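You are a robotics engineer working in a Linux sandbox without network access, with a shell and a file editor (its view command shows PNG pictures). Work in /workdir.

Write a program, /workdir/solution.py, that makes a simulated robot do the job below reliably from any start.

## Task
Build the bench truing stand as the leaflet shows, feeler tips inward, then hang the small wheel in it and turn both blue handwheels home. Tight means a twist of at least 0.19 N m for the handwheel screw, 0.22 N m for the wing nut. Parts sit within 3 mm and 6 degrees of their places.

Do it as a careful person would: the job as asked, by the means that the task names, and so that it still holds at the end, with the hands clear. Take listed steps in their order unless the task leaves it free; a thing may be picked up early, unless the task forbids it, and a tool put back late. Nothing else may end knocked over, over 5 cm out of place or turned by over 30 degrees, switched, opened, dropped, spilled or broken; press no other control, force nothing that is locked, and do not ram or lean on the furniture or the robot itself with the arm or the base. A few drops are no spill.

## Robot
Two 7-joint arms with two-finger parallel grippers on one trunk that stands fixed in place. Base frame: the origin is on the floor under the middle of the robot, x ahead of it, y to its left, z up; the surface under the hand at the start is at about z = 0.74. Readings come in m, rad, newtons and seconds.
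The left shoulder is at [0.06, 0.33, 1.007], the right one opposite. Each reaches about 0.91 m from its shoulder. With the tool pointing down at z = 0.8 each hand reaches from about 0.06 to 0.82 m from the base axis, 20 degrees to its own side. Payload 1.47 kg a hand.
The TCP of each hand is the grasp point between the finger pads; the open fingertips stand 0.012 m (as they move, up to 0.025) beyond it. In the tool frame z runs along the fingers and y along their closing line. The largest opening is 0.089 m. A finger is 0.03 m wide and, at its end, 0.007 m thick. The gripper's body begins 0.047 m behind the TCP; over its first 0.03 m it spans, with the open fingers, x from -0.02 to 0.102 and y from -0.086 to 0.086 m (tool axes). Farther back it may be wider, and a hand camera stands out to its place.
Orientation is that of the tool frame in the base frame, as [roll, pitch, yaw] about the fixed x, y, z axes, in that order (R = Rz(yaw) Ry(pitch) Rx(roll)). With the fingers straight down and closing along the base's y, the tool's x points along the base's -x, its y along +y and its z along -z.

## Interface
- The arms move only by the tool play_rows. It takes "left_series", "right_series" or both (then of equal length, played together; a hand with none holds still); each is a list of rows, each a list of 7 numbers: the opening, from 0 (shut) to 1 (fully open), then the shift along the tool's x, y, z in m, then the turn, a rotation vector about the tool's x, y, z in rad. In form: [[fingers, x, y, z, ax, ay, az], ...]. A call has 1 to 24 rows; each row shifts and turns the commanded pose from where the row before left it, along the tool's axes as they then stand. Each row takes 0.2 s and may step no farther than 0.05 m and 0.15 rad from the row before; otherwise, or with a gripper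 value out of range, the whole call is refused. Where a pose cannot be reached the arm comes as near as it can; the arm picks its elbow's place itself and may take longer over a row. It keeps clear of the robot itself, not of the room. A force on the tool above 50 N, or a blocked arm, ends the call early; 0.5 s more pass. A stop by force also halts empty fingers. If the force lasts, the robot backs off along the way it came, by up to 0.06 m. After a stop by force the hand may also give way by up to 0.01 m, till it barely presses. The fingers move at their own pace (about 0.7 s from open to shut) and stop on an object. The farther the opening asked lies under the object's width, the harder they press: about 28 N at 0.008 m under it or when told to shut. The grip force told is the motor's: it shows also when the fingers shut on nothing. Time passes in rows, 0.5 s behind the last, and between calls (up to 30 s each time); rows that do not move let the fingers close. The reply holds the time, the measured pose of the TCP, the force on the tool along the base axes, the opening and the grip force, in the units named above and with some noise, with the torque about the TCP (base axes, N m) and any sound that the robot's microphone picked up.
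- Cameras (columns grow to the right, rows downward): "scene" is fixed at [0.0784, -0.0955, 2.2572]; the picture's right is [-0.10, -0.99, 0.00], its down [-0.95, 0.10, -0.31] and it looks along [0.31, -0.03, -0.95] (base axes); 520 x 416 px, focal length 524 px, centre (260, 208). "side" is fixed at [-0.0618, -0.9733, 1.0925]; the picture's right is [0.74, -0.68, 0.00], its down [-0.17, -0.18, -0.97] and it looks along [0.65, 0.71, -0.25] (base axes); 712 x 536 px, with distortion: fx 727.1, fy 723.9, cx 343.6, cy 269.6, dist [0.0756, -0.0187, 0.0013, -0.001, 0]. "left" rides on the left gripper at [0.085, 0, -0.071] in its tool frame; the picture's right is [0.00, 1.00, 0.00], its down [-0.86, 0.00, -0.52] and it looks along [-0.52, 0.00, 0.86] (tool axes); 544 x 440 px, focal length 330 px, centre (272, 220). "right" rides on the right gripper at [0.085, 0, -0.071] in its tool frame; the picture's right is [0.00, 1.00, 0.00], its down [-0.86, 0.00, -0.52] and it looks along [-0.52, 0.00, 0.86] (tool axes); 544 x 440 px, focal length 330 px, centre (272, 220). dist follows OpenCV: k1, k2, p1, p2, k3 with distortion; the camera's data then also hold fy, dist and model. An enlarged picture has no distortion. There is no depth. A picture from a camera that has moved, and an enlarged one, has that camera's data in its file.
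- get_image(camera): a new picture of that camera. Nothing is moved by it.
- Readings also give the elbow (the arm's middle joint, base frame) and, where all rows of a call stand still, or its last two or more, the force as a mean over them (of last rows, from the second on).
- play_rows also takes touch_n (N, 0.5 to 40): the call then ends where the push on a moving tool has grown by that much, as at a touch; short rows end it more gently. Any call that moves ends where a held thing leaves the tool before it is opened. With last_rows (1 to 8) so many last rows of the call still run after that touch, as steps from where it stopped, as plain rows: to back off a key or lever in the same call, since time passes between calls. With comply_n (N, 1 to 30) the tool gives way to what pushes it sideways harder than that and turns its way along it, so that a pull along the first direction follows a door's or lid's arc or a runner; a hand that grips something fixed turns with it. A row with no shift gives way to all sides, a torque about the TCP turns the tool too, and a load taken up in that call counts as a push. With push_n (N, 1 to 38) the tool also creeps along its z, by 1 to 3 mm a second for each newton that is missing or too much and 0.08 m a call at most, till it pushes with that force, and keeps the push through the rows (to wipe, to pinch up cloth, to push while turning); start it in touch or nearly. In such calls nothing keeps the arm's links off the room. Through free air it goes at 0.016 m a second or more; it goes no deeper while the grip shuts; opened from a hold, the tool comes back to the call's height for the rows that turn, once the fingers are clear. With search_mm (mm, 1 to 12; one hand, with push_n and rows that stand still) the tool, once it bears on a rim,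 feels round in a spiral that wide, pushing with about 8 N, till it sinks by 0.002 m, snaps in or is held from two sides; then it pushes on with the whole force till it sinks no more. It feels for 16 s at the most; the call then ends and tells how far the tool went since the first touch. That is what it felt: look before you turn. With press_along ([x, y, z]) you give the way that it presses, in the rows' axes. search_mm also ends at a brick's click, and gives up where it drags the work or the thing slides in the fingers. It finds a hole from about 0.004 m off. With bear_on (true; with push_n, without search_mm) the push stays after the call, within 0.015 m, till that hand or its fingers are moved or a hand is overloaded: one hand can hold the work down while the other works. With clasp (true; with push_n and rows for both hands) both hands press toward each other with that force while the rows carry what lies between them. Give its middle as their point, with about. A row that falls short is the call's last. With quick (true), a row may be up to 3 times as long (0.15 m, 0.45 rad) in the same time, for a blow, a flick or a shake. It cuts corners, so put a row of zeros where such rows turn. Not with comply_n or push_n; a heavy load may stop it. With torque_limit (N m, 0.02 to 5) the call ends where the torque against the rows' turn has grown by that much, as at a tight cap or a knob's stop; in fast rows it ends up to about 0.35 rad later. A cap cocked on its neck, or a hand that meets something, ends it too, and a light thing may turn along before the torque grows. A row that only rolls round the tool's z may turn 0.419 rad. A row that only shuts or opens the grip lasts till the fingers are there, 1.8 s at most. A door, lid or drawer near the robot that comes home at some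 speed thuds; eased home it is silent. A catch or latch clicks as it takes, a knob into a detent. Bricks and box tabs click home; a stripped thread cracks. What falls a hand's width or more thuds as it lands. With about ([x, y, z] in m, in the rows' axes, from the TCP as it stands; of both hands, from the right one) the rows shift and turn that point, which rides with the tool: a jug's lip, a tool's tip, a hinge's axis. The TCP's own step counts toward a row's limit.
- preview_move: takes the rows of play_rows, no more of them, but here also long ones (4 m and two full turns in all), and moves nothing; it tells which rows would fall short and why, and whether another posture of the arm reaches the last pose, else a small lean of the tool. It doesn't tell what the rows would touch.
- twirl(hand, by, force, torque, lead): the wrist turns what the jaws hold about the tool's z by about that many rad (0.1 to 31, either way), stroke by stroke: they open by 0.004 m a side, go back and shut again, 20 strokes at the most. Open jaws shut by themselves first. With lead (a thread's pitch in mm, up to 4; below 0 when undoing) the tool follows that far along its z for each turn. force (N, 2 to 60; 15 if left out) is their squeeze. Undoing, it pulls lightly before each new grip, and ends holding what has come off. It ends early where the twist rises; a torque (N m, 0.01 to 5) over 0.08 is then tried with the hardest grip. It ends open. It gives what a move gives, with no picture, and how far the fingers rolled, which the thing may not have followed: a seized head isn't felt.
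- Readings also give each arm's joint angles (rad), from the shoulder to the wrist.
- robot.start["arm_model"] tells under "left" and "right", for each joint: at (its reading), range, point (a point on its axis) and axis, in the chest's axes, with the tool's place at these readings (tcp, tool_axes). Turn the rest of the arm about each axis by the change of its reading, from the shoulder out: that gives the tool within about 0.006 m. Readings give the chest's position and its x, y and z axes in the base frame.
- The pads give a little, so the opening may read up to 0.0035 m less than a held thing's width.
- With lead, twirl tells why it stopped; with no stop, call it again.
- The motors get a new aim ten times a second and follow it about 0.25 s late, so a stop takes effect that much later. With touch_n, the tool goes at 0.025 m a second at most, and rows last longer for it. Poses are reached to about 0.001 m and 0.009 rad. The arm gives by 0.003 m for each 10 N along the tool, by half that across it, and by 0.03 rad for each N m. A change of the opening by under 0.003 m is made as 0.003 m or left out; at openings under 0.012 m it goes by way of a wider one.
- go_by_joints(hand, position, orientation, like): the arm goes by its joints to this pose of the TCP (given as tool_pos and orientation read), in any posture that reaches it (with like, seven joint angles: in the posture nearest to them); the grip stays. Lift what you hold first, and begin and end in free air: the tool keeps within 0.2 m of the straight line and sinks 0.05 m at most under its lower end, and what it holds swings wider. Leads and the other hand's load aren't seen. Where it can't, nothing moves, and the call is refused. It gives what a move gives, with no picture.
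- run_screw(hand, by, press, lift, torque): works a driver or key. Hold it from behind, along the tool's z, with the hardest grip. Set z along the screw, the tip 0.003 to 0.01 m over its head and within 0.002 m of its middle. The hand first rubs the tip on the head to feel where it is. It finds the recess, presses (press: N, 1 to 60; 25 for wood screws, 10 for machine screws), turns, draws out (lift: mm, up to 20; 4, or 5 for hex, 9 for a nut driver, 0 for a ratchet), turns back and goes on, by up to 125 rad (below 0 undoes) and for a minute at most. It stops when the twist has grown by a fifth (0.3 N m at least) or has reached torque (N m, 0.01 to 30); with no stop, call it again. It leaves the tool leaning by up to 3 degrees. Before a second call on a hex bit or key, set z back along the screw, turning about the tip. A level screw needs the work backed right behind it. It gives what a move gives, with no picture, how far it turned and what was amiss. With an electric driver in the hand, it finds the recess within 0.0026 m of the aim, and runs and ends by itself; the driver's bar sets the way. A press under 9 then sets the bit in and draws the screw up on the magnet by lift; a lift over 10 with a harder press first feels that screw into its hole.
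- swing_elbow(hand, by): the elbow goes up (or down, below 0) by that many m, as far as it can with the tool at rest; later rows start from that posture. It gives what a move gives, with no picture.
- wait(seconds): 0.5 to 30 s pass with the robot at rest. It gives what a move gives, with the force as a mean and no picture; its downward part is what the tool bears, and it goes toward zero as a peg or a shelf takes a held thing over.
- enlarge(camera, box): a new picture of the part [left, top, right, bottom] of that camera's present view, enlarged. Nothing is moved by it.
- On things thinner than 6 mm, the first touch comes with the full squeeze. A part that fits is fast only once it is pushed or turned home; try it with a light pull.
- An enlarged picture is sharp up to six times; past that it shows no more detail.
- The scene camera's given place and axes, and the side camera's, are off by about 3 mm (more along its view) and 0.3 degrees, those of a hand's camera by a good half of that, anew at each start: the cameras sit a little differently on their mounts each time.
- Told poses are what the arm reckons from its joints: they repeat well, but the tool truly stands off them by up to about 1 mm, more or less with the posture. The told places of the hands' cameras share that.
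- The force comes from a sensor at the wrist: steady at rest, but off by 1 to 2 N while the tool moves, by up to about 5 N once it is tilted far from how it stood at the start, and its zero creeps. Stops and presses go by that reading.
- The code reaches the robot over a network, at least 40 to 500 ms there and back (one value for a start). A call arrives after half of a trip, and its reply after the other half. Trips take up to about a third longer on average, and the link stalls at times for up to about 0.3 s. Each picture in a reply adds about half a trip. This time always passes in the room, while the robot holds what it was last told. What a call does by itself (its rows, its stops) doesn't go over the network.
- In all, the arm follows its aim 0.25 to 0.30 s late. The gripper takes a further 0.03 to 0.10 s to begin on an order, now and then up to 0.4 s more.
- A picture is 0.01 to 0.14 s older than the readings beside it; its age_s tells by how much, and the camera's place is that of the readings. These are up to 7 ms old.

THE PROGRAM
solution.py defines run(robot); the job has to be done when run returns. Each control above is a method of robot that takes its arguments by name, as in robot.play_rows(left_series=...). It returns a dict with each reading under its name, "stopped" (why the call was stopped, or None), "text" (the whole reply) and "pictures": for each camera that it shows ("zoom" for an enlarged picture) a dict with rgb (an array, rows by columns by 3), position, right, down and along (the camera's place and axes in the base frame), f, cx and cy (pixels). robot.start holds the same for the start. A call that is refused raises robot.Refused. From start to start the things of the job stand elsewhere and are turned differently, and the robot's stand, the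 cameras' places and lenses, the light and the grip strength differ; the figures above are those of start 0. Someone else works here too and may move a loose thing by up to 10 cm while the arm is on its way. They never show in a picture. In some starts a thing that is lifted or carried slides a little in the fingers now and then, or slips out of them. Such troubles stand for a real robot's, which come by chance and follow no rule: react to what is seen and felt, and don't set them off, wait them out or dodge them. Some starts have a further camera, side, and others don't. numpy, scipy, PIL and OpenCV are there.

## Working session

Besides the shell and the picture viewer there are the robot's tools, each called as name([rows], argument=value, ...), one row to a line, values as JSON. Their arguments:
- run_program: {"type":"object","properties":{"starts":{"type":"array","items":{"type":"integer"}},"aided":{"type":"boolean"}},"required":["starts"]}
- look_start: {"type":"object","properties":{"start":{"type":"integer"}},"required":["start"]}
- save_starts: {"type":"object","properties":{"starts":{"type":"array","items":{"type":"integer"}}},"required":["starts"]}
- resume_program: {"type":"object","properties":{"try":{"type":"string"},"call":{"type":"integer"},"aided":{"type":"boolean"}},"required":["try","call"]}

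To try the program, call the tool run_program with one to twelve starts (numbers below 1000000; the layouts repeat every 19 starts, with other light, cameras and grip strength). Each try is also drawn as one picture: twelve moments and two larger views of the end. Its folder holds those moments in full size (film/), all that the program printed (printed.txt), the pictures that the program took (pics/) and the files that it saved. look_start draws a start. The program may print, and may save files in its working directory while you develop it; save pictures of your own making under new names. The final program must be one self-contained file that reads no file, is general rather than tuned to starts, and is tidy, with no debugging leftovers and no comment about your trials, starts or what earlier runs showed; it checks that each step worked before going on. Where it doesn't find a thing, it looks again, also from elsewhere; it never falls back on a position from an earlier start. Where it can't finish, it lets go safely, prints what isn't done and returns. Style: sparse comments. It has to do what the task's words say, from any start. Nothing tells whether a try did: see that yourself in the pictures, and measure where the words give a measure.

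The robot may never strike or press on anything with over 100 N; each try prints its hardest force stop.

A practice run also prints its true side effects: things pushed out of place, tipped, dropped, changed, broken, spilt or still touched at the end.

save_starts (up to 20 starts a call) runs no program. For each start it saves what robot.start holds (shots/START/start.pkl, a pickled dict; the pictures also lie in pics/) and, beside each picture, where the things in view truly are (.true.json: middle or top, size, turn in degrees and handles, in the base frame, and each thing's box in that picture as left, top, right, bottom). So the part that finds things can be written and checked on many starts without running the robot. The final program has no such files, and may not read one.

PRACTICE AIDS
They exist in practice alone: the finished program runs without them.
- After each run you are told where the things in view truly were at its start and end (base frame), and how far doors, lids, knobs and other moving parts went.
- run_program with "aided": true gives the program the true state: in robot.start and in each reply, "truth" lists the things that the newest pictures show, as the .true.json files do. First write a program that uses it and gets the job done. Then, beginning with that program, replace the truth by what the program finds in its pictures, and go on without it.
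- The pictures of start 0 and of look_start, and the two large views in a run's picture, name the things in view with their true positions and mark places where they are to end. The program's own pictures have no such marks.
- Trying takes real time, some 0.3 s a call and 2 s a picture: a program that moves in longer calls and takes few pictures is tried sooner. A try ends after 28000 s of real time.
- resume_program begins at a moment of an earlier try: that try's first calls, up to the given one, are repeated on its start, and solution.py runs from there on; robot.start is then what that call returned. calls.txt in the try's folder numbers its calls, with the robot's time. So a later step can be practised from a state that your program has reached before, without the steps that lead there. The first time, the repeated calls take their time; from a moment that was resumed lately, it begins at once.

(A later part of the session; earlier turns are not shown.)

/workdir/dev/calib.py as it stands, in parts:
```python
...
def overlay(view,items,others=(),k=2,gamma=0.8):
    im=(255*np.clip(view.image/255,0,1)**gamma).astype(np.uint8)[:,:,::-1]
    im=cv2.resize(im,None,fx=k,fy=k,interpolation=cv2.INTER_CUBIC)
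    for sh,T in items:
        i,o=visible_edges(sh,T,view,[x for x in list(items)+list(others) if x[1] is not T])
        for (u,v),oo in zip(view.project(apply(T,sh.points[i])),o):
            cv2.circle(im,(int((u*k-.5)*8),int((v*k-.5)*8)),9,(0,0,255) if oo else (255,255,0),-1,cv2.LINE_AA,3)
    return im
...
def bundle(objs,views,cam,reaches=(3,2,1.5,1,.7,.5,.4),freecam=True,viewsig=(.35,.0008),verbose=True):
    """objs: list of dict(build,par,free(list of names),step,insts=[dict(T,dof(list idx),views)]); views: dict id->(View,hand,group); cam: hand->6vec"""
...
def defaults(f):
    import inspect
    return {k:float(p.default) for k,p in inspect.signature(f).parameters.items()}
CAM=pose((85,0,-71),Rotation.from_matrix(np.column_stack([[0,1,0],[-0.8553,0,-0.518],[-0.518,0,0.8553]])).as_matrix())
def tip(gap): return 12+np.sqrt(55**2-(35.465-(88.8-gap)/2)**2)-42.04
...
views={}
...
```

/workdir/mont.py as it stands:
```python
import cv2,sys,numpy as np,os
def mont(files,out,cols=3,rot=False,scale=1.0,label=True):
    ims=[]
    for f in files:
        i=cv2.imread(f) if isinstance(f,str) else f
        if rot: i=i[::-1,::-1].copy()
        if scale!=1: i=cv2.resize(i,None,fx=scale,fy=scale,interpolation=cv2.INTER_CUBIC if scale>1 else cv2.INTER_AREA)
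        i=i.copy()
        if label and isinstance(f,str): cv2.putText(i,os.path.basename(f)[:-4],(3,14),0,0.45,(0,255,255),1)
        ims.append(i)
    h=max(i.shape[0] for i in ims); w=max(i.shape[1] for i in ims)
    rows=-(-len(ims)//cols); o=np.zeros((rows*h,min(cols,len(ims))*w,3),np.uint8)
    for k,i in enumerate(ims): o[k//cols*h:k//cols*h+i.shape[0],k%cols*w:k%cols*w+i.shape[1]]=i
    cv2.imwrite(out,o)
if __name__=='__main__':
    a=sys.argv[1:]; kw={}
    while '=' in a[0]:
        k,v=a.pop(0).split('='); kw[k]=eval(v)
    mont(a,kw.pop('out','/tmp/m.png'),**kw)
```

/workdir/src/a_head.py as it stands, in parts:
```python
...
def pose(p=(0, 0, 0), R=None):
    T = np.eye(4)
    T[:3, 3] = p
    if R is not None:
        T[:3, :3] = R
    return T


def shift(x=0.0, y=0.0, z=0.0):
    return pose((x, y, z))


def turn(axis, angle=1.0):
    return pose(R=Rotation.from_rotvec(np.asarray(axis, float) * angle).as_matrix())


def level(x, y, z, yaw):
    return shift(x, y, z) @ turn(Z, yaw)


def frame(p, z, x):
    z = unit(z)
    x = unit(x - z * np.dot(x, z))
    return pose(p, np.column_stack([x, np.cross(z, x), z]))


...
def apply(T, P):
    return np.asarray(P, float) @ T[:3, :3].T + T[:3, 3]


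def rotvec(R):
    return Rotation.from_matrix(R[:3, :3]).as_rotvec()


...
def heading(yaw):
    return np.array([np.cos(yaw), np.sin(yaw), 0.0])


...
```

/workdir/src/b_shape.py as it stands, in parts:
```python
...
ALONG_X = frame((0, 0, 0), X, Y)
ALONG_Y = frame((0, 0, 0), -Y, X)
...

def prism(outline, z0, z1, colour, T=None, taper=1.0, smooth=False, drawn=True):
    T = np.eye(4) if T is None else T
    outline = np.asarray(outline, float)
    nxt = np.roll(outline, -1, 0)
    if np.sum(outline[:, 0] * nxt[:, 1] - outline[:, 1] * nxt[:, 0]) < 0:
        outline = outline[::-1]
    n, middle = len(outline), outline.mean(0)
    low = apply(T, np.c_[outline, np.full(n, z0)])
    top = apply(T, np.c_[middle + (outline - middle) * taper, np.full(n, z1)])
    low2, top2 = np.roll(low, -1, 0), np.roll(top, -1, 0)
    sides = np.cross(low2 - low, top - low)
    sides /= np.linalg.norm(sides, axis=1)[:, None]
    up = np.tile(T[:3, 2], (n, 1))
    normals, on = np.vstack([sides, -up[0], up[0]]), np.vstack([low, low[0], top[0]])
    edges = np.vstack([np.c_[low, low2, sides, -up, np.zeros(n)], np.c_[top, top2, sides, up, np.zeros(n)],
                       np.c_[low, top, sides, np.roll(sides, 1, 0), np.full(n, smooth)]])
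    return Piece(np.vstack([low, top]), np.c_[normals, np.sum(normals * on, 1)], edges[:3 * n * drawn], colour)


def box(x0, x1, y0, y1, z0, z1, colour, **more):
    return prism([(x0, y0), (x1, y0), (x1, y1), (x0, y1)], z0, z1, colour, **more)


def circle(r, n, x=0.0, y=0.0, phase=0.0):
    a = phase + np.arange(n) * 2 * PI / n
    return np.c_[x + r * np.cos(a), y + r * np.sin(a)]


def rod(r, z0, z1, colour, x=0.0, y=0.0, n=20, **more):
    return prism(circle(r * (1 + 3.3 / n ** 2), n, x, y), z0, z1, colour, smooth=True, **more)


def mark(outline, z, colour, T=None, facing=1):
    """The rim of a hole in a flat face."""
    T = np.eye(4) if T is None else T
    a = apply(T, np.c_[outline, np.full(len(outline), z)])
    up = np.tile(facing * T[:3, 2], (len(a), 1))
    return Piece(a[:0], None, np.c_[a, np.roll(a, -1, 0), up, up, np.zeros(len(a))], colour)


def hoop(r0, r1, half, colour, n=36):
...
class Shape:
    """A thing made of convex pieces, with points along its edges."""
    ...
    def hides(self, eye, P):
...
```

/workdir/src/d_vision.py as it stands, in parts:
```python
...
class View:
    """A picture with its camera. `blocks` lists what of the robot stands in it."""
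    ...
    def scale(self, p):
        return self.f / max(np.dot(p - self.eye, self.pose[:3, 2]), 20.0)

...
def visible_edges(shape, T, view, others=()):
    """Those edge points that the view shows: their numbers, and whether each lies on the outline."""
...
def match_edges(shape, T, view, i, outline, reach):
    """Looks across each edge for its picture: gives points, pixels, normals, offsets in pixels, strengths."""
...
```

View /tmp/m.png

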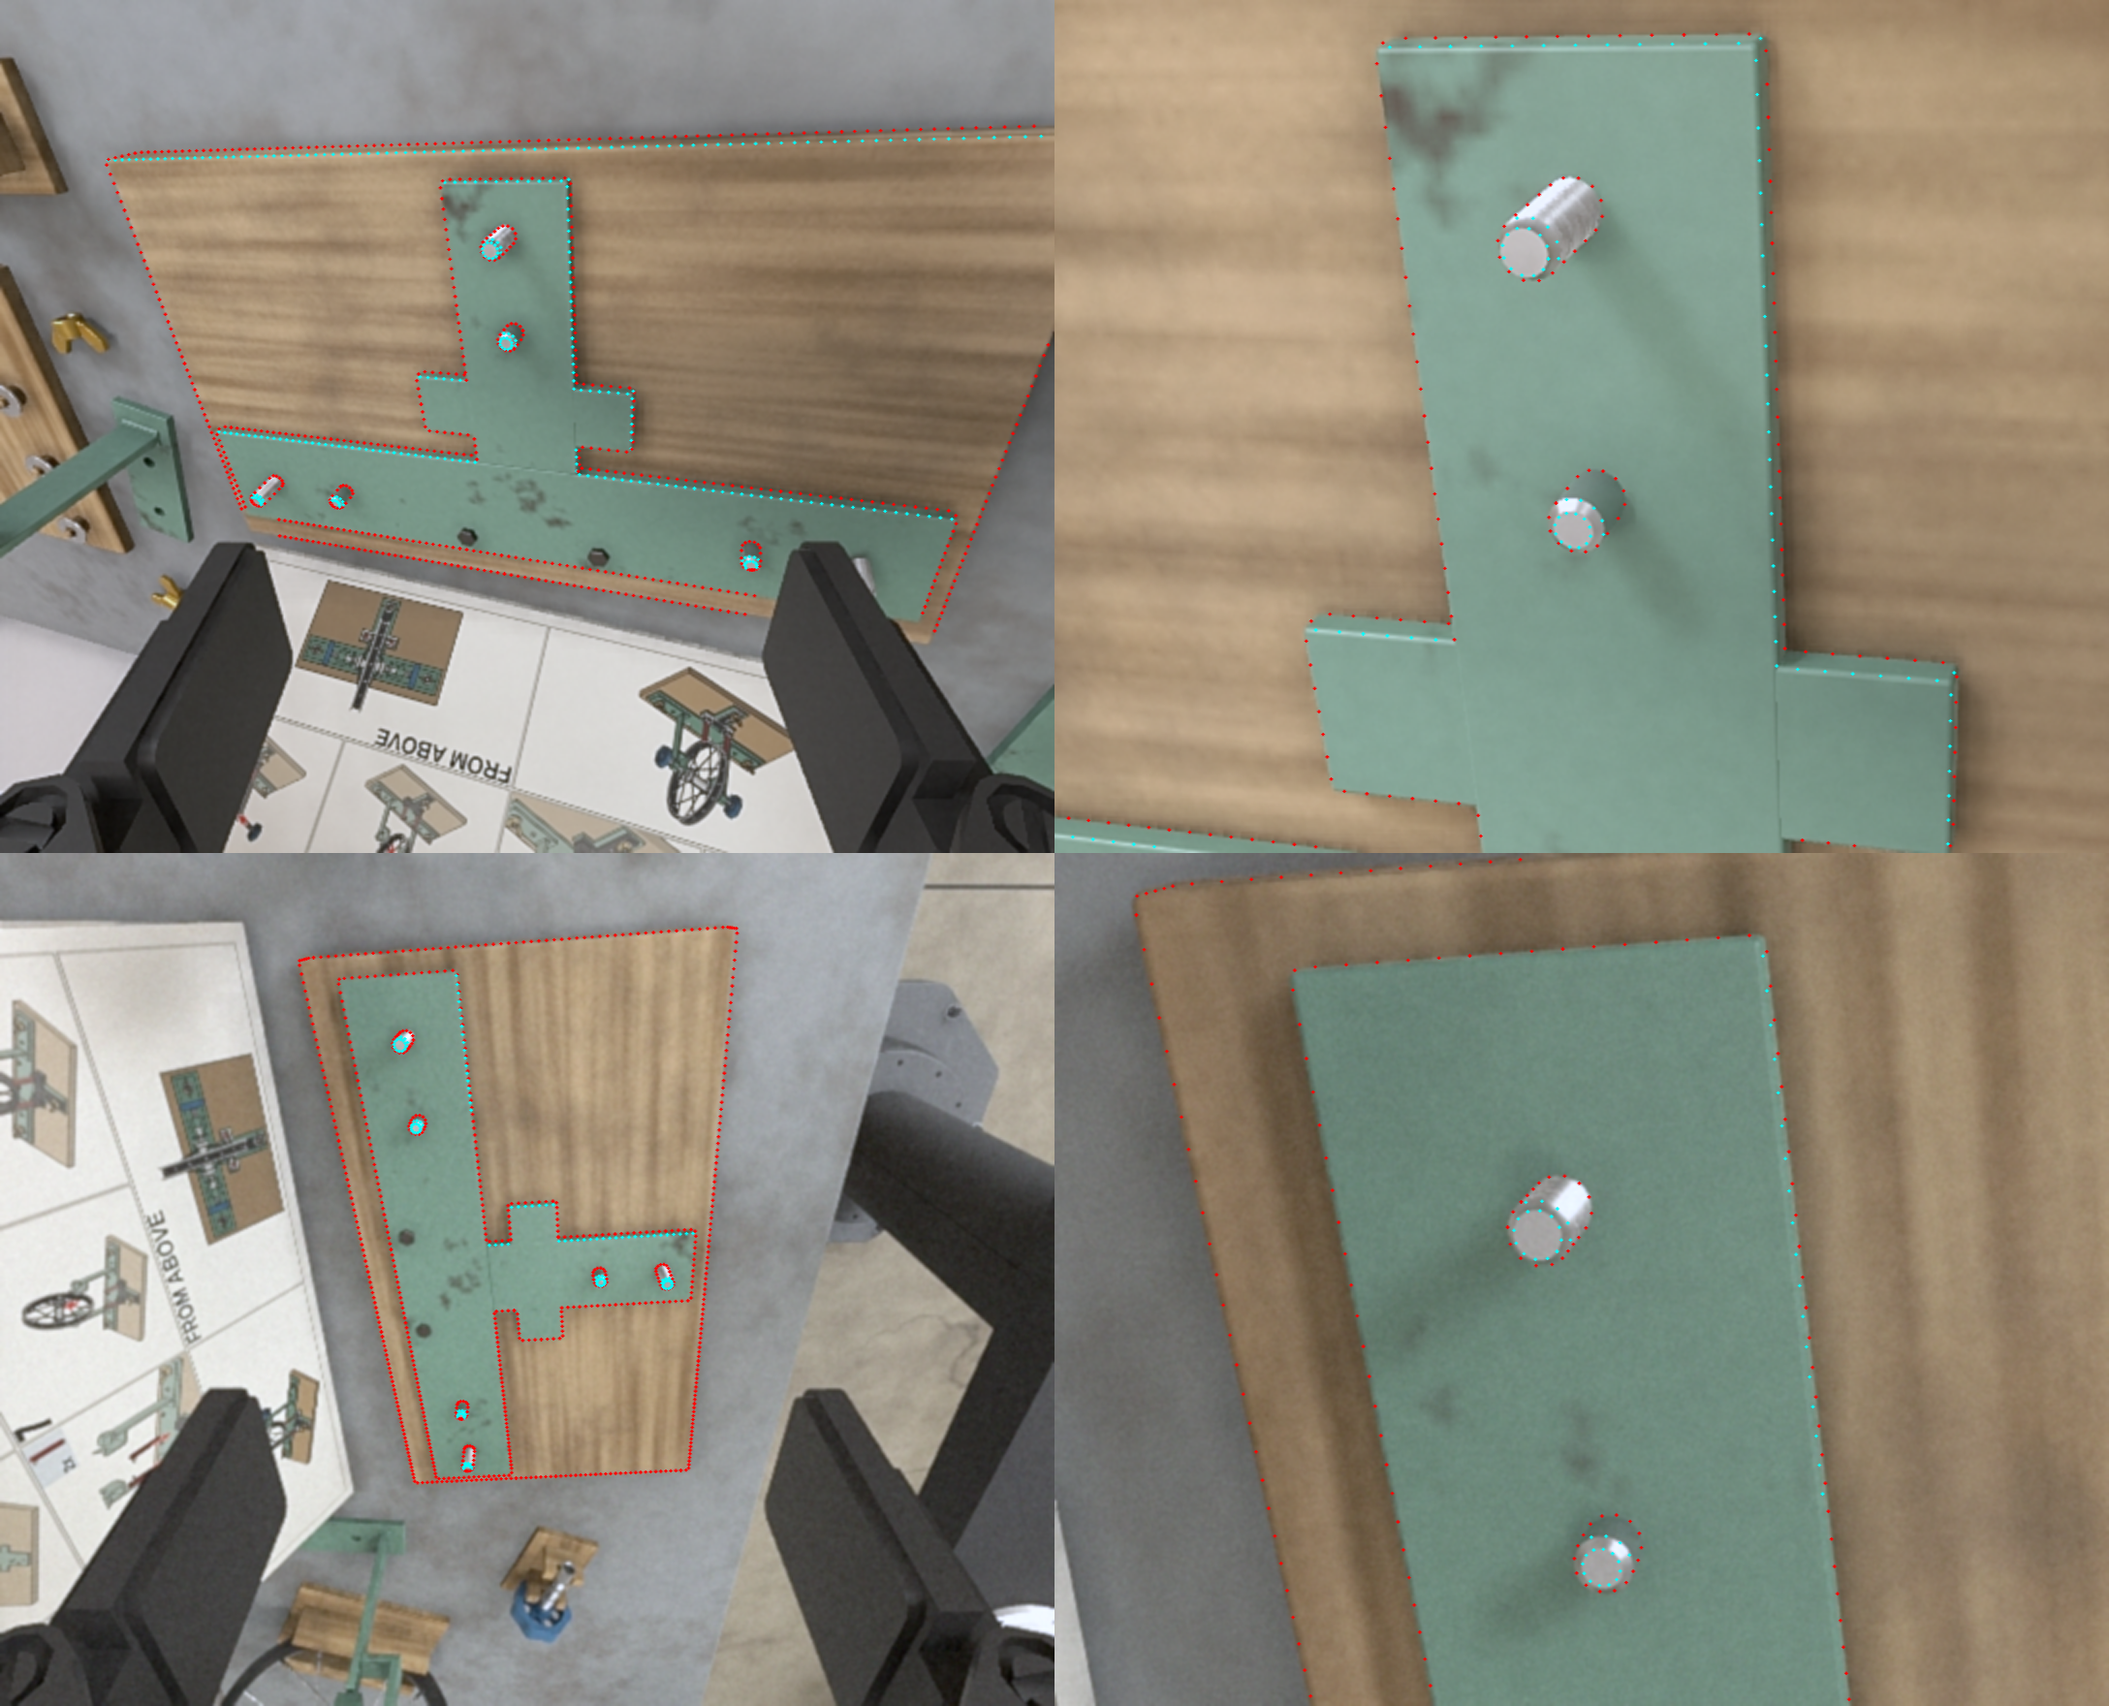

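```bash
cd /workdir; cat > /tmp/a.py <<'E'
exec(open('/workdir/dev/calib.py').read()); exec(open('/workdir/dev/models0.py').read())
cam,bp=pickle.load(open('/tmp/cam.pkl','rb'))
def obj(f,step,insts,fixed=(),**kw):
    p=defaults(f); p.update(kw); return dict(build=f,par=p,free=[k for k in p if k not in fixed],step=step,insts=insts)
PL=[0,1,5]; ALL=list(range(6))
nom=dict(w=180,v0=30,v1=90,s0=-100,c0=-15,c1=15,su=150,sv=60,du=105,dv=-40,bv=-80,cw=50,sw=25)
B=obj(base,4,[dict(T=level(551,-122,740,rad(-86)),dof=PL,views=[0,1,2,3,4,5,8,34,37,38,39,40,41,45,111,120])],nom,dh=37,**nom)
U=obj(upright,3,[dict(T=level(650,-384,740,rad(-11))@shift(41.5),dof=PL,views=[30,34,35,36,45,46,47,111,112,113,120,121,122,102]),dict(T=level(713,159,740,rad(-5))@shift(41.5),dof=PL,views=[8,9,10,13,15,17,128,129,130])],('dh',))
G=obj(bar,3,[dict(T=level(433,-578,740,rad(152))@shift(0,-38),dof=PL,views=[25,26,28,29,30,42,43,107])],('dv',))
def nutT(x,y,yaw,s=1): return frame((x,y,748),s*heading(rad(yaw-90)),heading(rad(yaw)))@shift(0,0,-11)
N=obj(nut,1.5,[dict(T=nutT(556,-398,99),dof=ALL,views=[31,105,115,124,114,30,47]),dict(T=nutT(674,-585,49),dof=ALL,views=[108,116,34,102])],())
W=obj(washer,2,[dict(T=level(605,-467,758,0),dof=[0,1,2],views=[32,104,125,114,36,47,122])],())
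F=obj(feeler,2,[dict(T=level(548,y,750,PI),dof=[0,1,3,4,5],views=[33,103,114,123,45,29]) for y in (-467,-523)],())
S=obj(screw,2,[dict(T=frame((448,-412,773),heading(rad(93)),Z)@shift(0,0,-27.5),dof=[0,1,2,3,4,5],views=[27,44,106,126,111,28]),dict(T=frame((532,197,773),heading(rad(-111)),Z)@shift(0,0,-27.5),dof=ALL,views=[12,132,8,17])],())
H=obj(wheel,4,[dict(T=frame((720,303,858),heading(rad(67)),Z),dof=ALL,views=[8,13,14,15,16,17,18,128,130,131])],())
objs=[B,U,G,N,W,F,S,H]
bundle(objs,views,cam,reaches=(3,3,2,2,1.5,1.5,1,1,.7,.5,.4,.4),verbose=1)
pickle.dump((cam,objs),open('/tmp/cam2.pkl','wb'))
def ov(o,b,k): return overlay(views[k][0],[(o['shape'],o['insts'][b]['T'])],k=1.5)[::-1,::-1]
mont([ov(U,0,112),ov(U,0,121),ov(U,1,129),ov(G,0,43),ov(N,0,105),ov(F,0,114),ov(S,1,132),ov(H,0,131),ov(H,0,18)],'/tmp/m.png',cols=3,scale=.75)
E
time python3 /tmp/a.py
```

```text
left [ 0.75 -0.63 -0.77] [-0.03 -0.05  0.04] +- [0.26 0.27 0.22 0.03 0.03 0.03]
right [ 0.42 -0.32  0.63] [-0.16  0.08 -0.14] +- [0.18 0.17 0.19 0.02 0.02 0.03]
base h1=20.02(0.2) h2=25.03(0.1) sh=43.86(0.3) dh=36.76(0.2) bw=189.28(0.1) bd=109.33(0.0)
    [ 551.27 -121.76  740.  ] yaw -85.96 z [0. 0. 1.] 
upright f0=-87.95(0.1) f1=21.98(0.1) fw=19.89(0.0) ft=5.56(0.1) p0=-73.60(0.1) p1=-68.66(0.1) pw=12.85(0.0) ph=137.71(0.2) b0=-80.02(0.1) b1=-62.55(0.1) br=14.37(0.0) az=149.95(0.1) k0=-103.40(0.1) k1=-96.28(0.1) kw=17.68(0.1) kz=118.67(0.1) kn=145.40(0.1) kt=165.95(0.1) s0=112.04(0.1) s1=118.03(0.1) sw=12.69(0.1) hr=4.56(0.1) nw=4.56(0.1) hb=7.15(0.1) t0=13.97(0.1) t1=18.05(0.1) kv=152.02(0.2)
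    [ 691.58 -391.27  740.  ] yaw -10.88 z [0. 0. 1.] 
    [753.76 156.27 740.  ] yaw -4.93 z [0. 0. 1.] 
bar lw=13.92(0.0) l0=-16.03(0.2) c0=68.01(0.2) c1=91.67(0.2) cw=45.96(0.1) t=4.77(0.2) su=34.97(0.1) sv=80.02(0.1) sw=9.59(0.0) sh=20.75(0.2) hw=5.44(0.1) hr=4.68(0.1)
    [ 453.03 -544.54  740.  ] yaw 151.58 z [0. 0. 1.] 
nut r=7.73(0.0) h=10.87(0.1) t=1.57(0.0) a=2.47(0.2) bx=11.98(0.1) bz=4.07(0.2) cx=19.79(0.1) cz=14.09(0.1) dx=18.86(0.1) dz=20.68(0.1) ex=13.10(0.1) ez=21.64(0.1) fx=6.10(0.1) hr=4.54(0.2)
    [ 546.34 -398.91  747.3 ] yaw 99.43 z [0.99 0.16 0.02] 
    [ 667.89 -578.1   747.11] yaw 48.78 z [ 0.75 -0.66  0.02] 
washer r=11.97(0.0) t=0.26(0.2) hr=5.04(0.1)
    [ 606.52 -466.66  758.97] yaw 0.00 z [0. 0. 1.] 
feeler w=4.69(0.0) h=69.35(0.1) tz=61.02(0.1) tr=3.02(0.0) a=14.07(0.2) b=18.51(0.1)
    [ 549.24 -467.    750.  ] yaw 179.87 z [0. 0. 1.] 
    [ 549.16 -523.21  750.  ] yaw 179.81 z [0.   0.01 1.  ] 
screw R=27.54(0.1) t=6.99(0.0) hb=9.20(0.1) hr=8.87(0.3) r=6.04(0.1) pz=47.30(0.1) pr=6.35(0.0) L=61.97(0.1) ri=20.00(0.7)
    [ 451.52 -438.74  771.91] yaw -173.39 z [-0.06  1.    0.  ] 
    [543.62 222.79 772.57] yaw 166.74 z [-0.38 -0.92 -0.01] 
wheel R=106.98(0.1) r=101.65(0.1) w=12.47(0.0) hr=10.99(0.1) hw=26.68(0.1) ar=3.69(0.1) aw=57.12(0.2) fr=24.00(0.7) cr=19.55(0.1) cw=33.96(0.2) nr=7.43(0.1) nw=45.52(0.2)
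    [720.01 303.22 857.88] yaw 39.90 z [ 0.4   0.92 -0.  ] 
real	0m13.341s
user	0m18.489s
sys	0m1.042s
```

View /tmp/m.png

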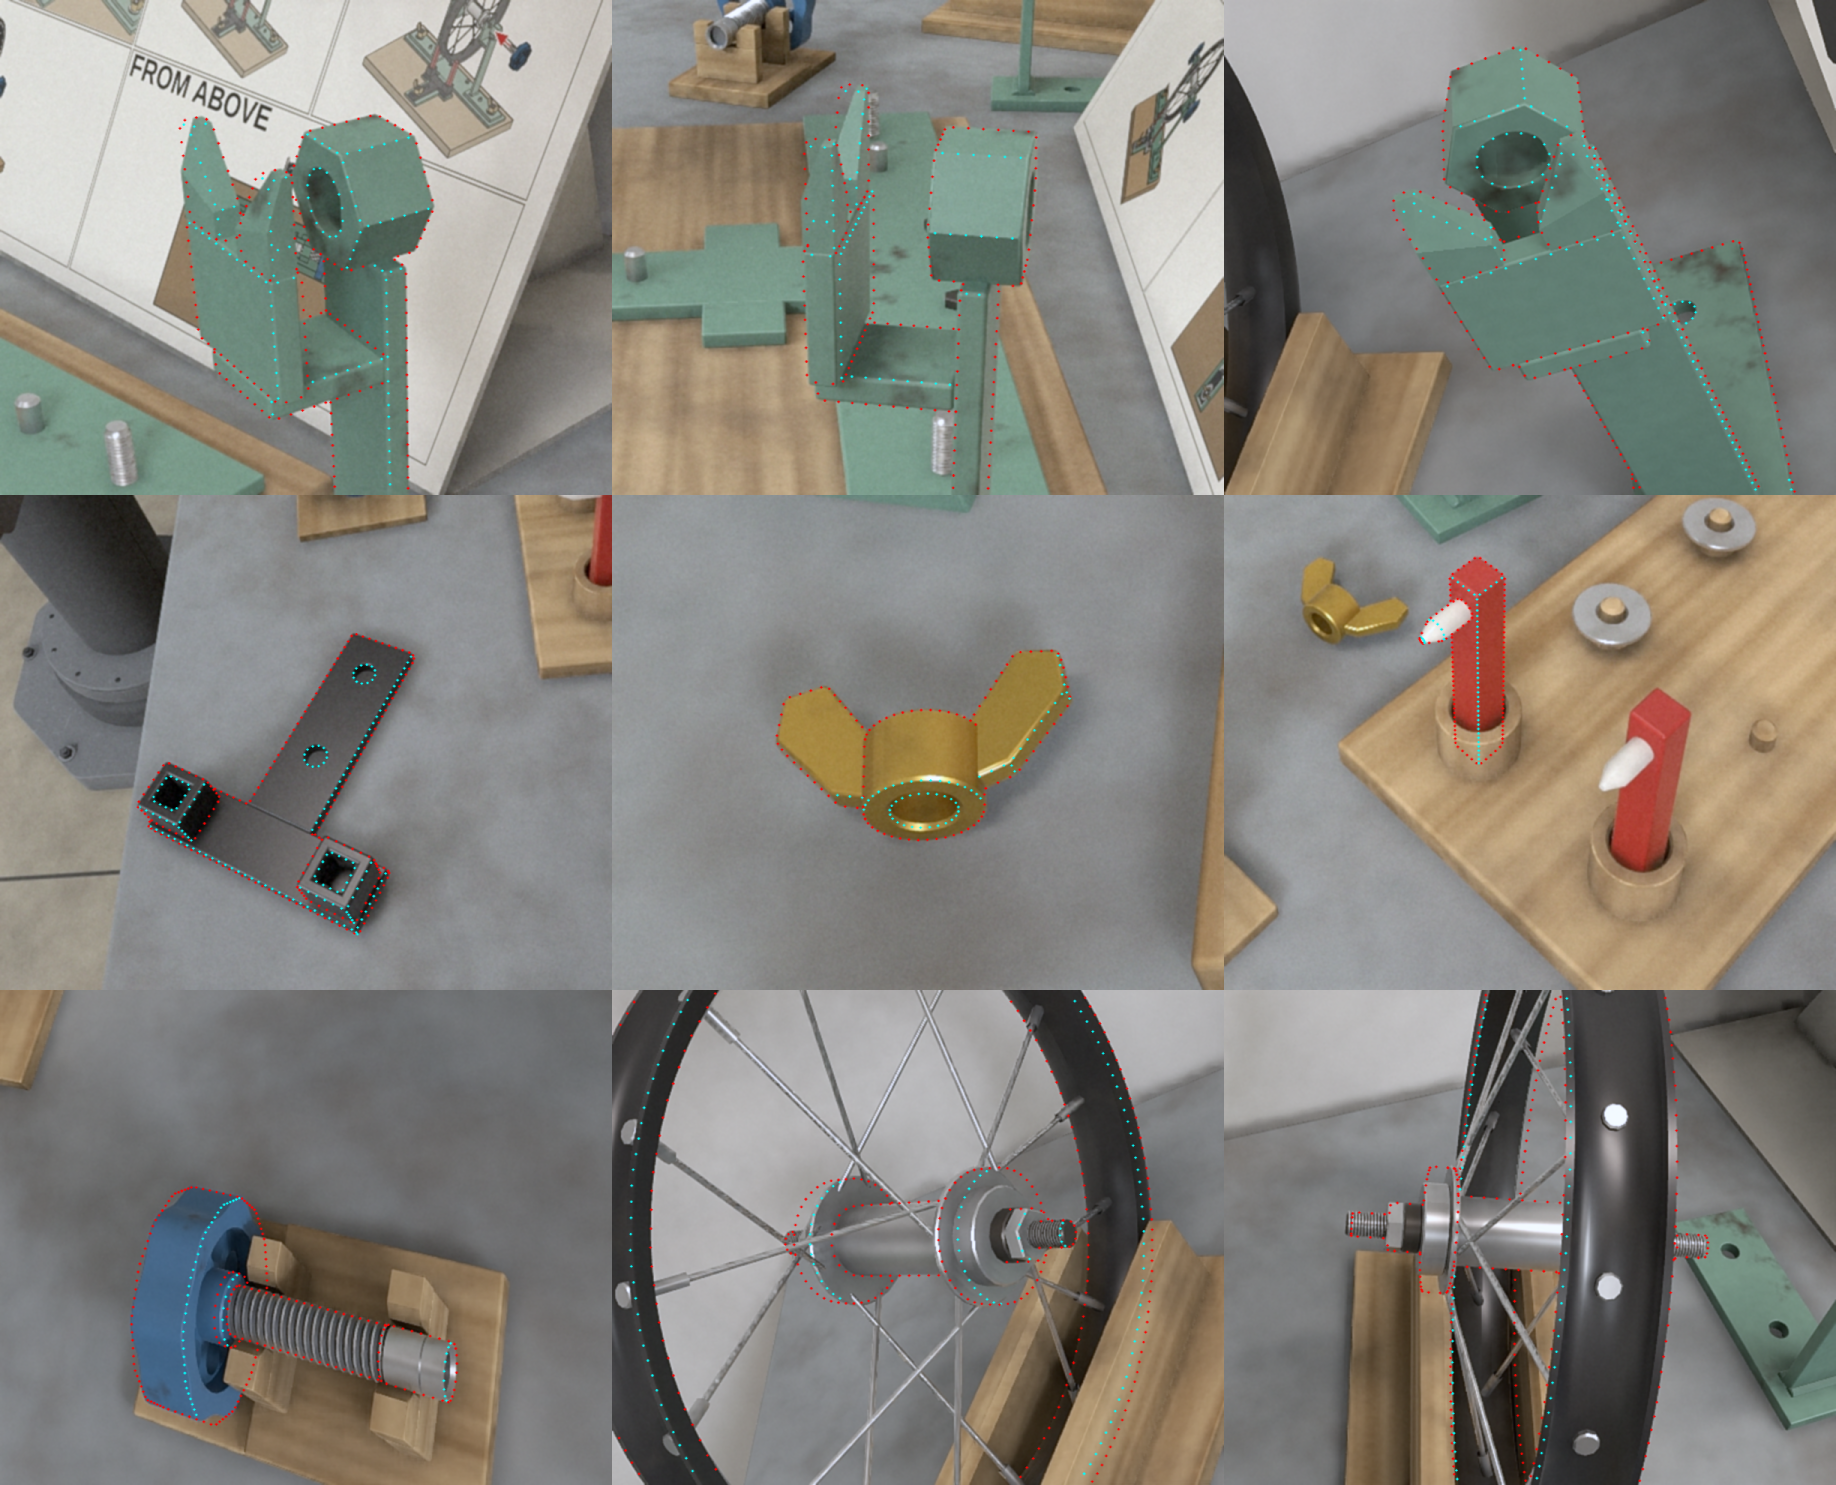

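```bash
cd /workdir; python3 - <<'E'
import re
s=open('src/b_shape.py').read()
a=s.index('def prism'); b=s.index("    low2, top2")
s=s[:a]+'''def prism(outline, z0, z1, colour, T=None, taper=1.0, upper=None, smooth=False, drawn=True):
    T = np.eye(4) if T is None else T
    outline = np.asarray(outline, float)
    n, middle, after = len(outline), outline.mean(0), np.roll(outline, -1, 0)
    upper = middle + (outline - middle) * taper if upper is None else np.asarray(upper, float)
    if np.sum(outline[:, 0] * after[:, 1] - outline[:, 1] * after[:, 0]) < 0:
        outline, upper = outline[::-1], upper[::-1]
    low, top = apply(T, np.c_[outline, np.full(n, z0)]), apply(T, np.c_[upper, np.full(n, z1)])
'''+s[b:]
s=s.replace('''def box(x0, x1, y0, y1, z0, z1, colour, **more):
    return prism([(x0, y0), (x1, y0), (x1, y1), (x0, y1)], z0, z1, colour, **more)''','''def oblong(x0, x1, y0, y1):
    return [(x0, y0), (x1, y0), (x1, y1), (x0, y1)]


def box(x0, x1, y0, y1, z0, z1, colour, **more):
    return prism(oblong(x0, x1, y0, y1), z0, z1, colour, **more)''')
open('src/b_shape.py','w').write(s)
E
cat >> dev/models0.py <<'E'
def upright(f0=-88,f1=22,fw=20,ft=6,p0=-74,p1=-68,pw=13,ph=138,b0=-80,b1=-62,br=14.4,az=150,k0=-103.4,k1=-97,kw=18,kz=118.7,kn=145.4,kt=166,s0=112,s1=118,sw=13,hr=4.5,dh=-45,nw=4.5,hb=7.1,t0=14,t1=18,kv=152,u0=-100,u1=-97.5,sx=-102):
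    ps=[box(f0,f1,-fw,fw,0,ft,'green'),box(p0,p1,-pw,pw,ft,ph,'green'),prism(circle(br,6,0,az),b0,b1,'green',ALONG_X),
        box(k0,k1,-kw,kw,kz,kn,'green'),box(sx,p0,-sw,sw,s0,s1,'green')]
    for s in (1,-1): ps+=[box(k0,k1,s*nw,s*kw,kn,kv,'green'),box(k0,k1,s*nw,s*kw,kv,kt,'green',upper=oblong(u0,u1,s*t0,s*t1))]
    ps+=[mark(circle(hr,12,x),ft,'green') for x in (0,dh)]+[mark(circle(hb,16,0,az),b0,'green',ALONG_X,-1),mark(circle(hb,16,0,az),b1,'green',ALONG_X)]
    return ps
def screw(R=26.8,A=1.5,t=7,hb=9.2,hr=9,r=6.5,pz=47.5,pr=6.35,L=62,ri=20):
    a=np.arange(42)*2*PI/42; o=np.c_[np.cos(a),np.sin(a)]*(R+A*np.cos(7*a))[:,None]
    return [prism(o,-t,t,'blue',smooth=True),rod(hr,t,hb,'blue'),rod(r,hb,pz,'any'),rod(pr,pz,L,'steel'),mark(circle(ri,24),-t,'blue',facing=-1),mark(circle(ri,24),t,'blue')]
def wheel(R=107.2,r=101.5,w=12.5,r2=97,w2=7,hr=12,hw=26,ar=4,aw=58,fr=21,cr=15,cw=34.5,nr=8,nw=45.5,fw=24.5):
    return hoop(r,R,w,'black')+hoop(r2,r+1,w2,'black')+[rod(hr,-hw,hw,'any'),rod(ar,-aw,aw,'any',n=12),rod(cr,hw,cw,'any'),rod(cr,-cw,-hw,'any'),rod(nr,-nw,nw,'any',n=12),rod(fr,fw,hw,'any'),rod(fr,-hw,-fw,'any')]
def finger(pw=15,pt=1.8,pe=0.8,pl=46,c=1.8,w=16,t=7,e=0,l=48,rw=8,rt=14,re=8,y0=0):
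    def o(w,z0,z1): return [(-w,z0+c),(-w+c,z0),(w-c,z0),(w,z0+c),(w,z1-c),(w-c,z1),(-w+c,z1),(-w,z1-c)]
    return [prism(o(pw,-pl,-pe),-pt,-y0,'black',ALONG_Y),prism(o(w,-l,-e),-t,-pt,'black',ALONG_Y),box(-rw,rw,t,rt,-l-10,-re,'black')]
def fingerT(v,s): return v.tool@turn(Z,0 if s>0 else PI)@shift(0,v.gap/2,tip(v.gap))
E
cat > /tmp/a.py <<'E'
exec(open('/workdir/dev/calib.py').read()); exec(open('/workdir/dev/models0.py').read())
cam,old=pickle.load(open('/tmp/cam2.pkl','rb'))
def obj(f,step,insts,fixed=(),**kw):
    p=defaults(f); p.update(kw); return dict(build=f,par=p,free=[k for k in p if k not in fixed],step=step,insts=insts)
B,U,G,N,W,F,S,H=old
U=obj(upright,3,U['insts'],('dh','f0','f1','fw'))
S=obj(screw,2,S['insts']); H=obj(wheel,4,H['insts'])
W['par']['t']=2; W['free'].remove('t')
for ins in S['insts']:
    best=None; sh=Shape(screw(),2)
    for a in np.arange(8)*2*PI/56:
        T=ins['T']@turn(Z,a); sc=0
        for k in ins['views']:
            v=views[k][0]; i,ol=visible_edges(sh,T,v); P,uv,n,off,st,w=match_edges(sh,T,v,i,ol,1); sc+=np.sum(st*w*np.exp(-(off/v.scale(P[0])/.6)**2))
        if best is None or sc>best[0]: best=(sc,T)
    ins['T']=best[1]
import copy
fv={}
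for k in (19,20,21,22,23,24,0,1,4,25,28,30,42,38):
    v,h,g=views[k]; v=copy.copy(v); v.blocks=[]; views[1000+k]=(v,h,g)
fk=[k for k in views if k>=1000]
FI=obj(finger,2,[dict(T=(lambda v,p,s=s:fingerT(v,s)),dof=[],views=fk,rigid=True) for s in (1,-1)],('y0',))
for k in fk: views[k]=(views[k][0],views[k][1],'f%d'%k)
objs=[B,U,G,N,W,F,S,H,FI]
bundle(objs,views,cam,reaches=(1.5,1.5,1,1,.7,.7,.5,.5,.4,.4),verbose=1)
for o in objs:
    for i in o['insts']:
        if callable(i['T']): i['T']=None
pickle.dump((cam,objs),open('/tmp/cam3.pkl','wb'))
def ov(o,b,k): return overlay(views[k][0],[(o['shape'],o['insts'][b]['T'])],k=1.5)[::-1,::-1]
def of(k): v=views[k][0]; return overlay(v,[(FI['shape'],fingerT(v,s)) for s in (1,-1)],k=3,gamma=.5)[600:1260,(0 if k==1000 else 408):][:,:816]
mont([ov(U,0,112),ov(S,0,126),ov(H,0,131),of(1000),of(1021),of(1024)],'/tmp/m.png',cols=3,scale=.8)
E
time python3 /tmp/a.py
```

```text
left [-0.07 -0.71 -0.76] [0.01 0.   0.05] +- [0.06 0.1  0.13 0.03 0.02 0.02]
right [-0.1   0.44  1.14] [-0.1   0.12 -0.17] +- [0.05 0.09 0.13 0.02 0.02 0.02]
base h1=19.77(0.1) h2=24.78(0.1) sh=43.88(0.3) dh=36.53(0.2) bw=189.25(0.1) bd=109.33(0.0)
    [ 551.24 -121.87  740.  ] yaw -85.93 z [0. 0. 1.] 
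upright ft=5.33(0.1) p0=-73.49(0.1) p1=-68.58(0.1) pw=12.86(0.0) ph=137.51(0.2) b0=-79.94(0.1) b1=-62.50(0.1) br=14.36(0.0) az=149.77(0.1) k0=-103.04(0.1) k1=-97.21(0.1) kw=17.80(0.0) kz=118.01(0.1) kn=145.37(0.1) kt=165.70(0.1) s0=112.08(0.1) s1=117.94(0.1) sw=12.70(0.1) hr=4.56(0.1) nw=4.59(0.1) hb=7.12(0.1) t0=14.01(0.1) t1=18.05(0.1) kv=151.81(0.2) u0=-99.27(0.1) u1=-97.09(0.1) sx=-102.91(0.1)
    [ 691.77 -391.19  740.  ] yaw -10.83 z [0. 0. 1.] 
    [753.42 156.07 740.  ] yaw -4.80 z [0. 0. 1.] 
bar lw=13.86(0.0) l0=-15.97(0.2) c0=67.95(0.2) c1=91.49(0.2) cw=45.85(0.1) t=5.01(0.2) su=34.92(0.1) sv=79.90(0.1) sw=9.56(0.0) sh=20.92(0.2) hw=5.42(0.1) hr=4.67(0.1)
    [ 453.5  -544.49  740.  ] yaw 151.65 z [0. 0. 1.] 
nut r=7.71(0.0) h=10.92(0.1) t=1.57(0.0) a=2.54(0.2) bx=12.03(0.1) bz=4.17(0.1) cx=19.77(0.1) cz=14.14(0.1) dx=18.86(0.1) dz=20.68(0.1) ex=13.06(0.1) ez=21.65(0.1) fx=6.12(0.1) hr=5.26(0.1)
    [ 546.58 -398.92  747.23] yaw 99.42 z [0.99 0.16 0.01] 
    [ 668.32 -577.8   746.87] yaw 48.72 z [ 0.75 -0.66  0.02] 
washer r=11.68(0.0) hr=5.03(0.1)
    [ 606.83 -466.56  757.63] yaw 0.00 z [0. 0. 1.] 
feeler w=4.73(0.0) h=69.27(0.1) tz=61.10(0.1) tr=3.02(0.0) a=14.09(0.2) b=18.52(0.1)
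    [ 549.93 -466.71  750.  ] yaw -179.90 z [-0. -0.  1.] 
    [ 549.95 -522.88  750.  ] yaw -179.89 z [-0.  0.  1.] 
screw R=26.40(0.0) A=1.58(0.0) t=6.97(0.0) hb=9.23(0.1) hr=8.84(0.2) r=6.44(0.0) pz=47.50(0.7) pr=6.33(0.0) L=62.03(0.1) ri=20.08(0.1)
    [ 451.64 -438.9   772.  ] yaw 3.53 z [-0.06  1.   -0.  ] 
    [543.08 222.45 772.25] yaw 158.54 z [-0.38 -0.93 -0.01] 
wheel R=107.02(0.1) r=101.83(0.1) w=12.68(0.0) r2=98.74(0.1) w2=7.76(0.1) hr=10.97(0.1) hw=26.14(0.1) ar=3.67(0.1) aw=57.71(0.2) fr=20.13(0.1) cr=14.50(0.1) cw=34.59(0.2) nr=7.52(0.1) nw=45.22(0.2) fw=25.15(0.1)
    [719.75 303.08 857.63] yaw -2.77 z [ 0.4   0.92 -0.  ] 
finger pw=15.01(0.1) pt=1.95(0.1) pe=2.13(0.1) pl=46.33(0.2) c=1.62(0.1) w=15.45(0.1) t=7.68(0.1) e=1.86(0.2) l=47.12(0.1) rw=7.00(0.1) rt=14.05(0.1) re=7.32(0.5)
real	0m18.903s
user	0m23.145s
sys	0m1.202s
```

View /tmp/m.png

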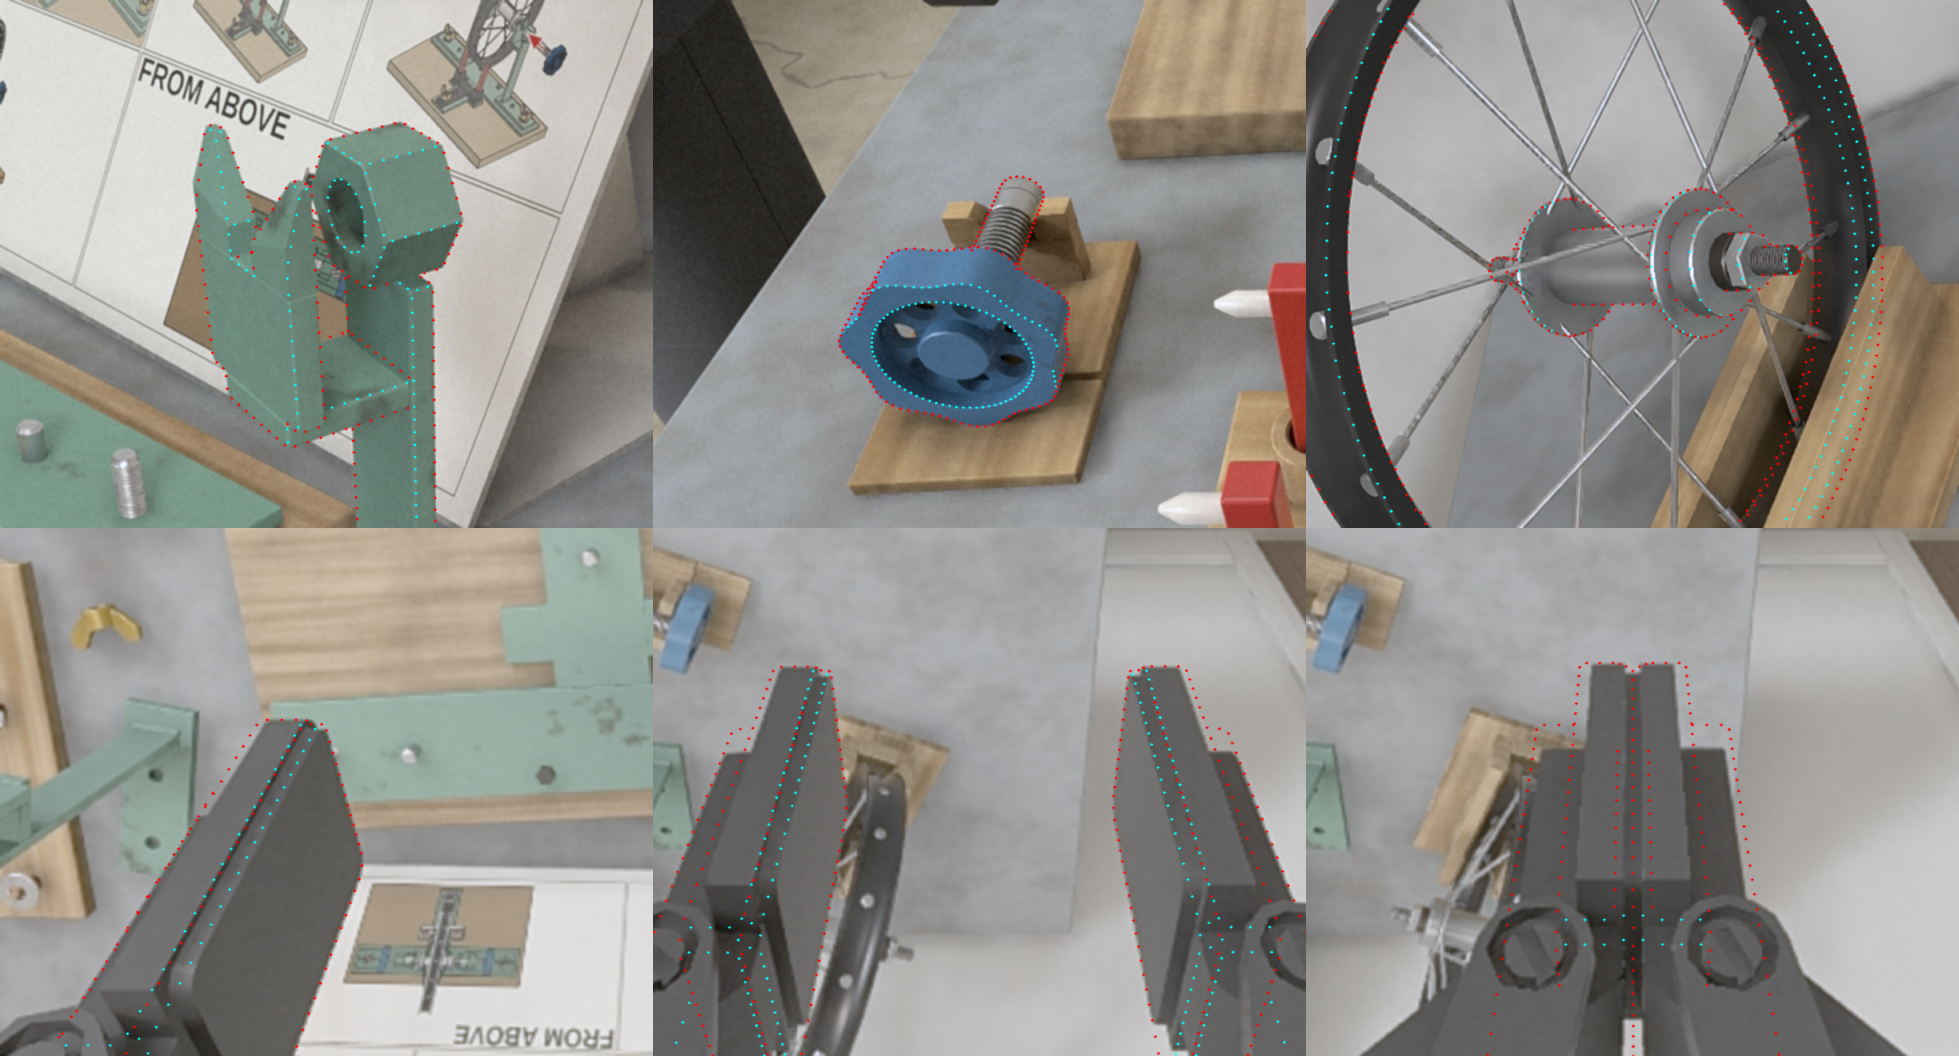

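```bash
cd /workdir; cat >> dev/models0.py <<'E'
def finger(pw=15,pt=1.6,pe=2.3,pl=46,pc=1.6,c=1.6,w=15.6,t0=6,t1=7.6,e=1.6,l=47,rw=7,rt=12,rt1=13.6,re=14,y0=0):
    return [box(-pw,pw,y0,pt,-pl,-pe-pc,'black'),box(-pw,pw,y0,pt,-pe-pc,-pe,'black',upper=oblong(-pw+pc,pw-pc,y0,pt)),
      box(-w,w,pt,t1,-l,-e-c,'black',upper=oblong(-w,w,pt,t0)),box(-w,w,pt,t0,-e-c,-e,'black',upper=oblong(-w+c,w-c,pt,t0)),
      box(-rw,rw,pt,rt1,-l,-re,'black',upper=oblong(-rw,rw,pt,rt)),box(-17,17,-1,30,-80,-l+1,'black',drawn=False)]
E
cat > /tmp/a.py <<'E'
exec(open('/workdir/dev/calib.py').read()); exec(open('/workdir/dev/models0.py').read())
cam,old=pickle.load(open('/tmp/cam3.pkl','rb'))
import copy
ve=visible_edges
def visible_edges(*a):
    i,o=ve(*a)
    if a[0].colour=='black' and len(a[0].solids)==6:
        v=a[2]; sh=a[0]; P=apply(a[1],sh.points[i]+.5*(sh.n1[i]+sh.n2[i])); d=P-v.eye
        far=~sh.hides(apply(inv(a[1]),v.eye),apply(inv(a[1]),v.eye+3*d))
        k=o&far; return i[k],o[k]
    return i,o
def obj(f,step,insts,fixed=(),**kw):
    p=defaults(f); p.update(kw); return dict(build=f,par=p,free=[k for k in p if k not in fixed],step=step,insts=insts)
V={}
for k in (19,20,21,22,23,0,1,4,25,28,30,42,38):
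    v,h,g=views[k]; v=copy.copy(v); v.blocks=[]; V[1000+k]=(v,h,'x')
for s in range(1,19):
    d=pickle.load(open(f'shots/{s}/start.pkl','rb'))
    for h in('left','right'):
        v=View(d['pictures'][h]); v.gap=1000*d[h+'_finger_gap']; v.tool=v.told@inv(CAM); V[h+str(s)]=(v,h+str(s),'x'); cam[h+str(s)]=np.zeros(6)
        if s<4: T=pose(1000*np.array(d[h+'_tool_pos']),Rotation.from_euler('xyz',d[h+'_orientation']).as_matrix()); E=inv(T)@v.tool; print(np.round(E[:3,3],2),np.round(rotvec(E),4),v.gap)
FI=obj(finger,1.5,[dict(T=(lambda v,p,s=s:fingerT(v,s)),dof=[],views=list(V),rigid=True) for s in (1,-1)],('y0','l','pl'))
bundle([FI],V,cam,reaches=(3,2,2,1.5,1,1,.7,.7,.5,.5,.4,.3,.3,.3),verbose=0)
np.set_printoptions(precision=2,suppress=True,linewidth=170)
A=np.array([np.r_[c[:3],np.degrees(c[3:])] for c in cam.values()]); print(A[:8]); print(A.mean(0),A.std(0)); print({k:round(v,2) for k,v in FI['par'].items()})
def of(k): v=V[k][0]; return overlay(v,[(FI['shape'],fingerT(v,s)) for s in (1,-1)],k=3,gamma=.5)[700:1260,(0 if k in(1000,'left3') else 408):][:,:816]
mont([of(1000),of(1021),of(1023),of('left3')],'/tmp/m.png',cols=2,scale=.8)
E
time python3 /tmp/a.py
```

```text
[-0.4   0.26  1.3 ] [ 0.0003 -0.     -0.0001] 88.9
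[0.32 0.41 1.21] [-0.0002  0.0009 -0.0002] 88.9
[-0.52  0.49  1.3 ] [-0.0002  0.0011  0.0004] 88.7
[ 0.36 -0.76  1.07] [0.0013 0.0009 0.0007] 88.7
[-0.01  0.51  0.9 ] [-0.     -0.0008 -0.0012] 88.7
[ 0.08 -0.39  0.55] [ 0.0013  0.0002 -0.0013] 88.7
[[ 0.05 -1.   -0.54  0.16 -0.04  0.08]
 [ 0.27 -0.07  1.56 -0.11 -0.03 -0.11]
 [ 0.18  1.31 -0.71 -0.02 -0.01 -0.06]
 [-0.11 -0.93 -0.8  -0.01 -0.01 -0.05]
 [-0.48 -0.31  1.72 -0.01 -0.02  0.01]
 [ 0.54 -0.49 -1.89  0.02 -0.    0.  ]
 [ 0.07  0.8   0.92 -0.01  0.01  0.05]
 [ 0.81 -0.12 -0.13 -0.01  0.03 -0.12]]
[ 0.11 -0.   -0.01  0.   -0.    0.01] [0.79 0.79 1.47 0.04 0.04 0.08]
{'pw': np.float64(14.6), 'pt': np.float64(2.24), 'pe': np.float64(1.57), 'pl': 46.0, 'pc': np.float64(1.91), 'c': np.float64(2.25), 'w': np.float64(15.26), 't0': np.float64(6.88), 't1': np.float64(8.47), 'e': np.float64(0.03), 'l': 47.0, 'rw': np.float64(7.09), 'rt': np.float64(14.05), 'rt1': np.float64(14.27), 're': np.float64(11.36), 'y0': 0.0}
real	0m9.776s
user	0m10.230s
sys	0m0.990s
```

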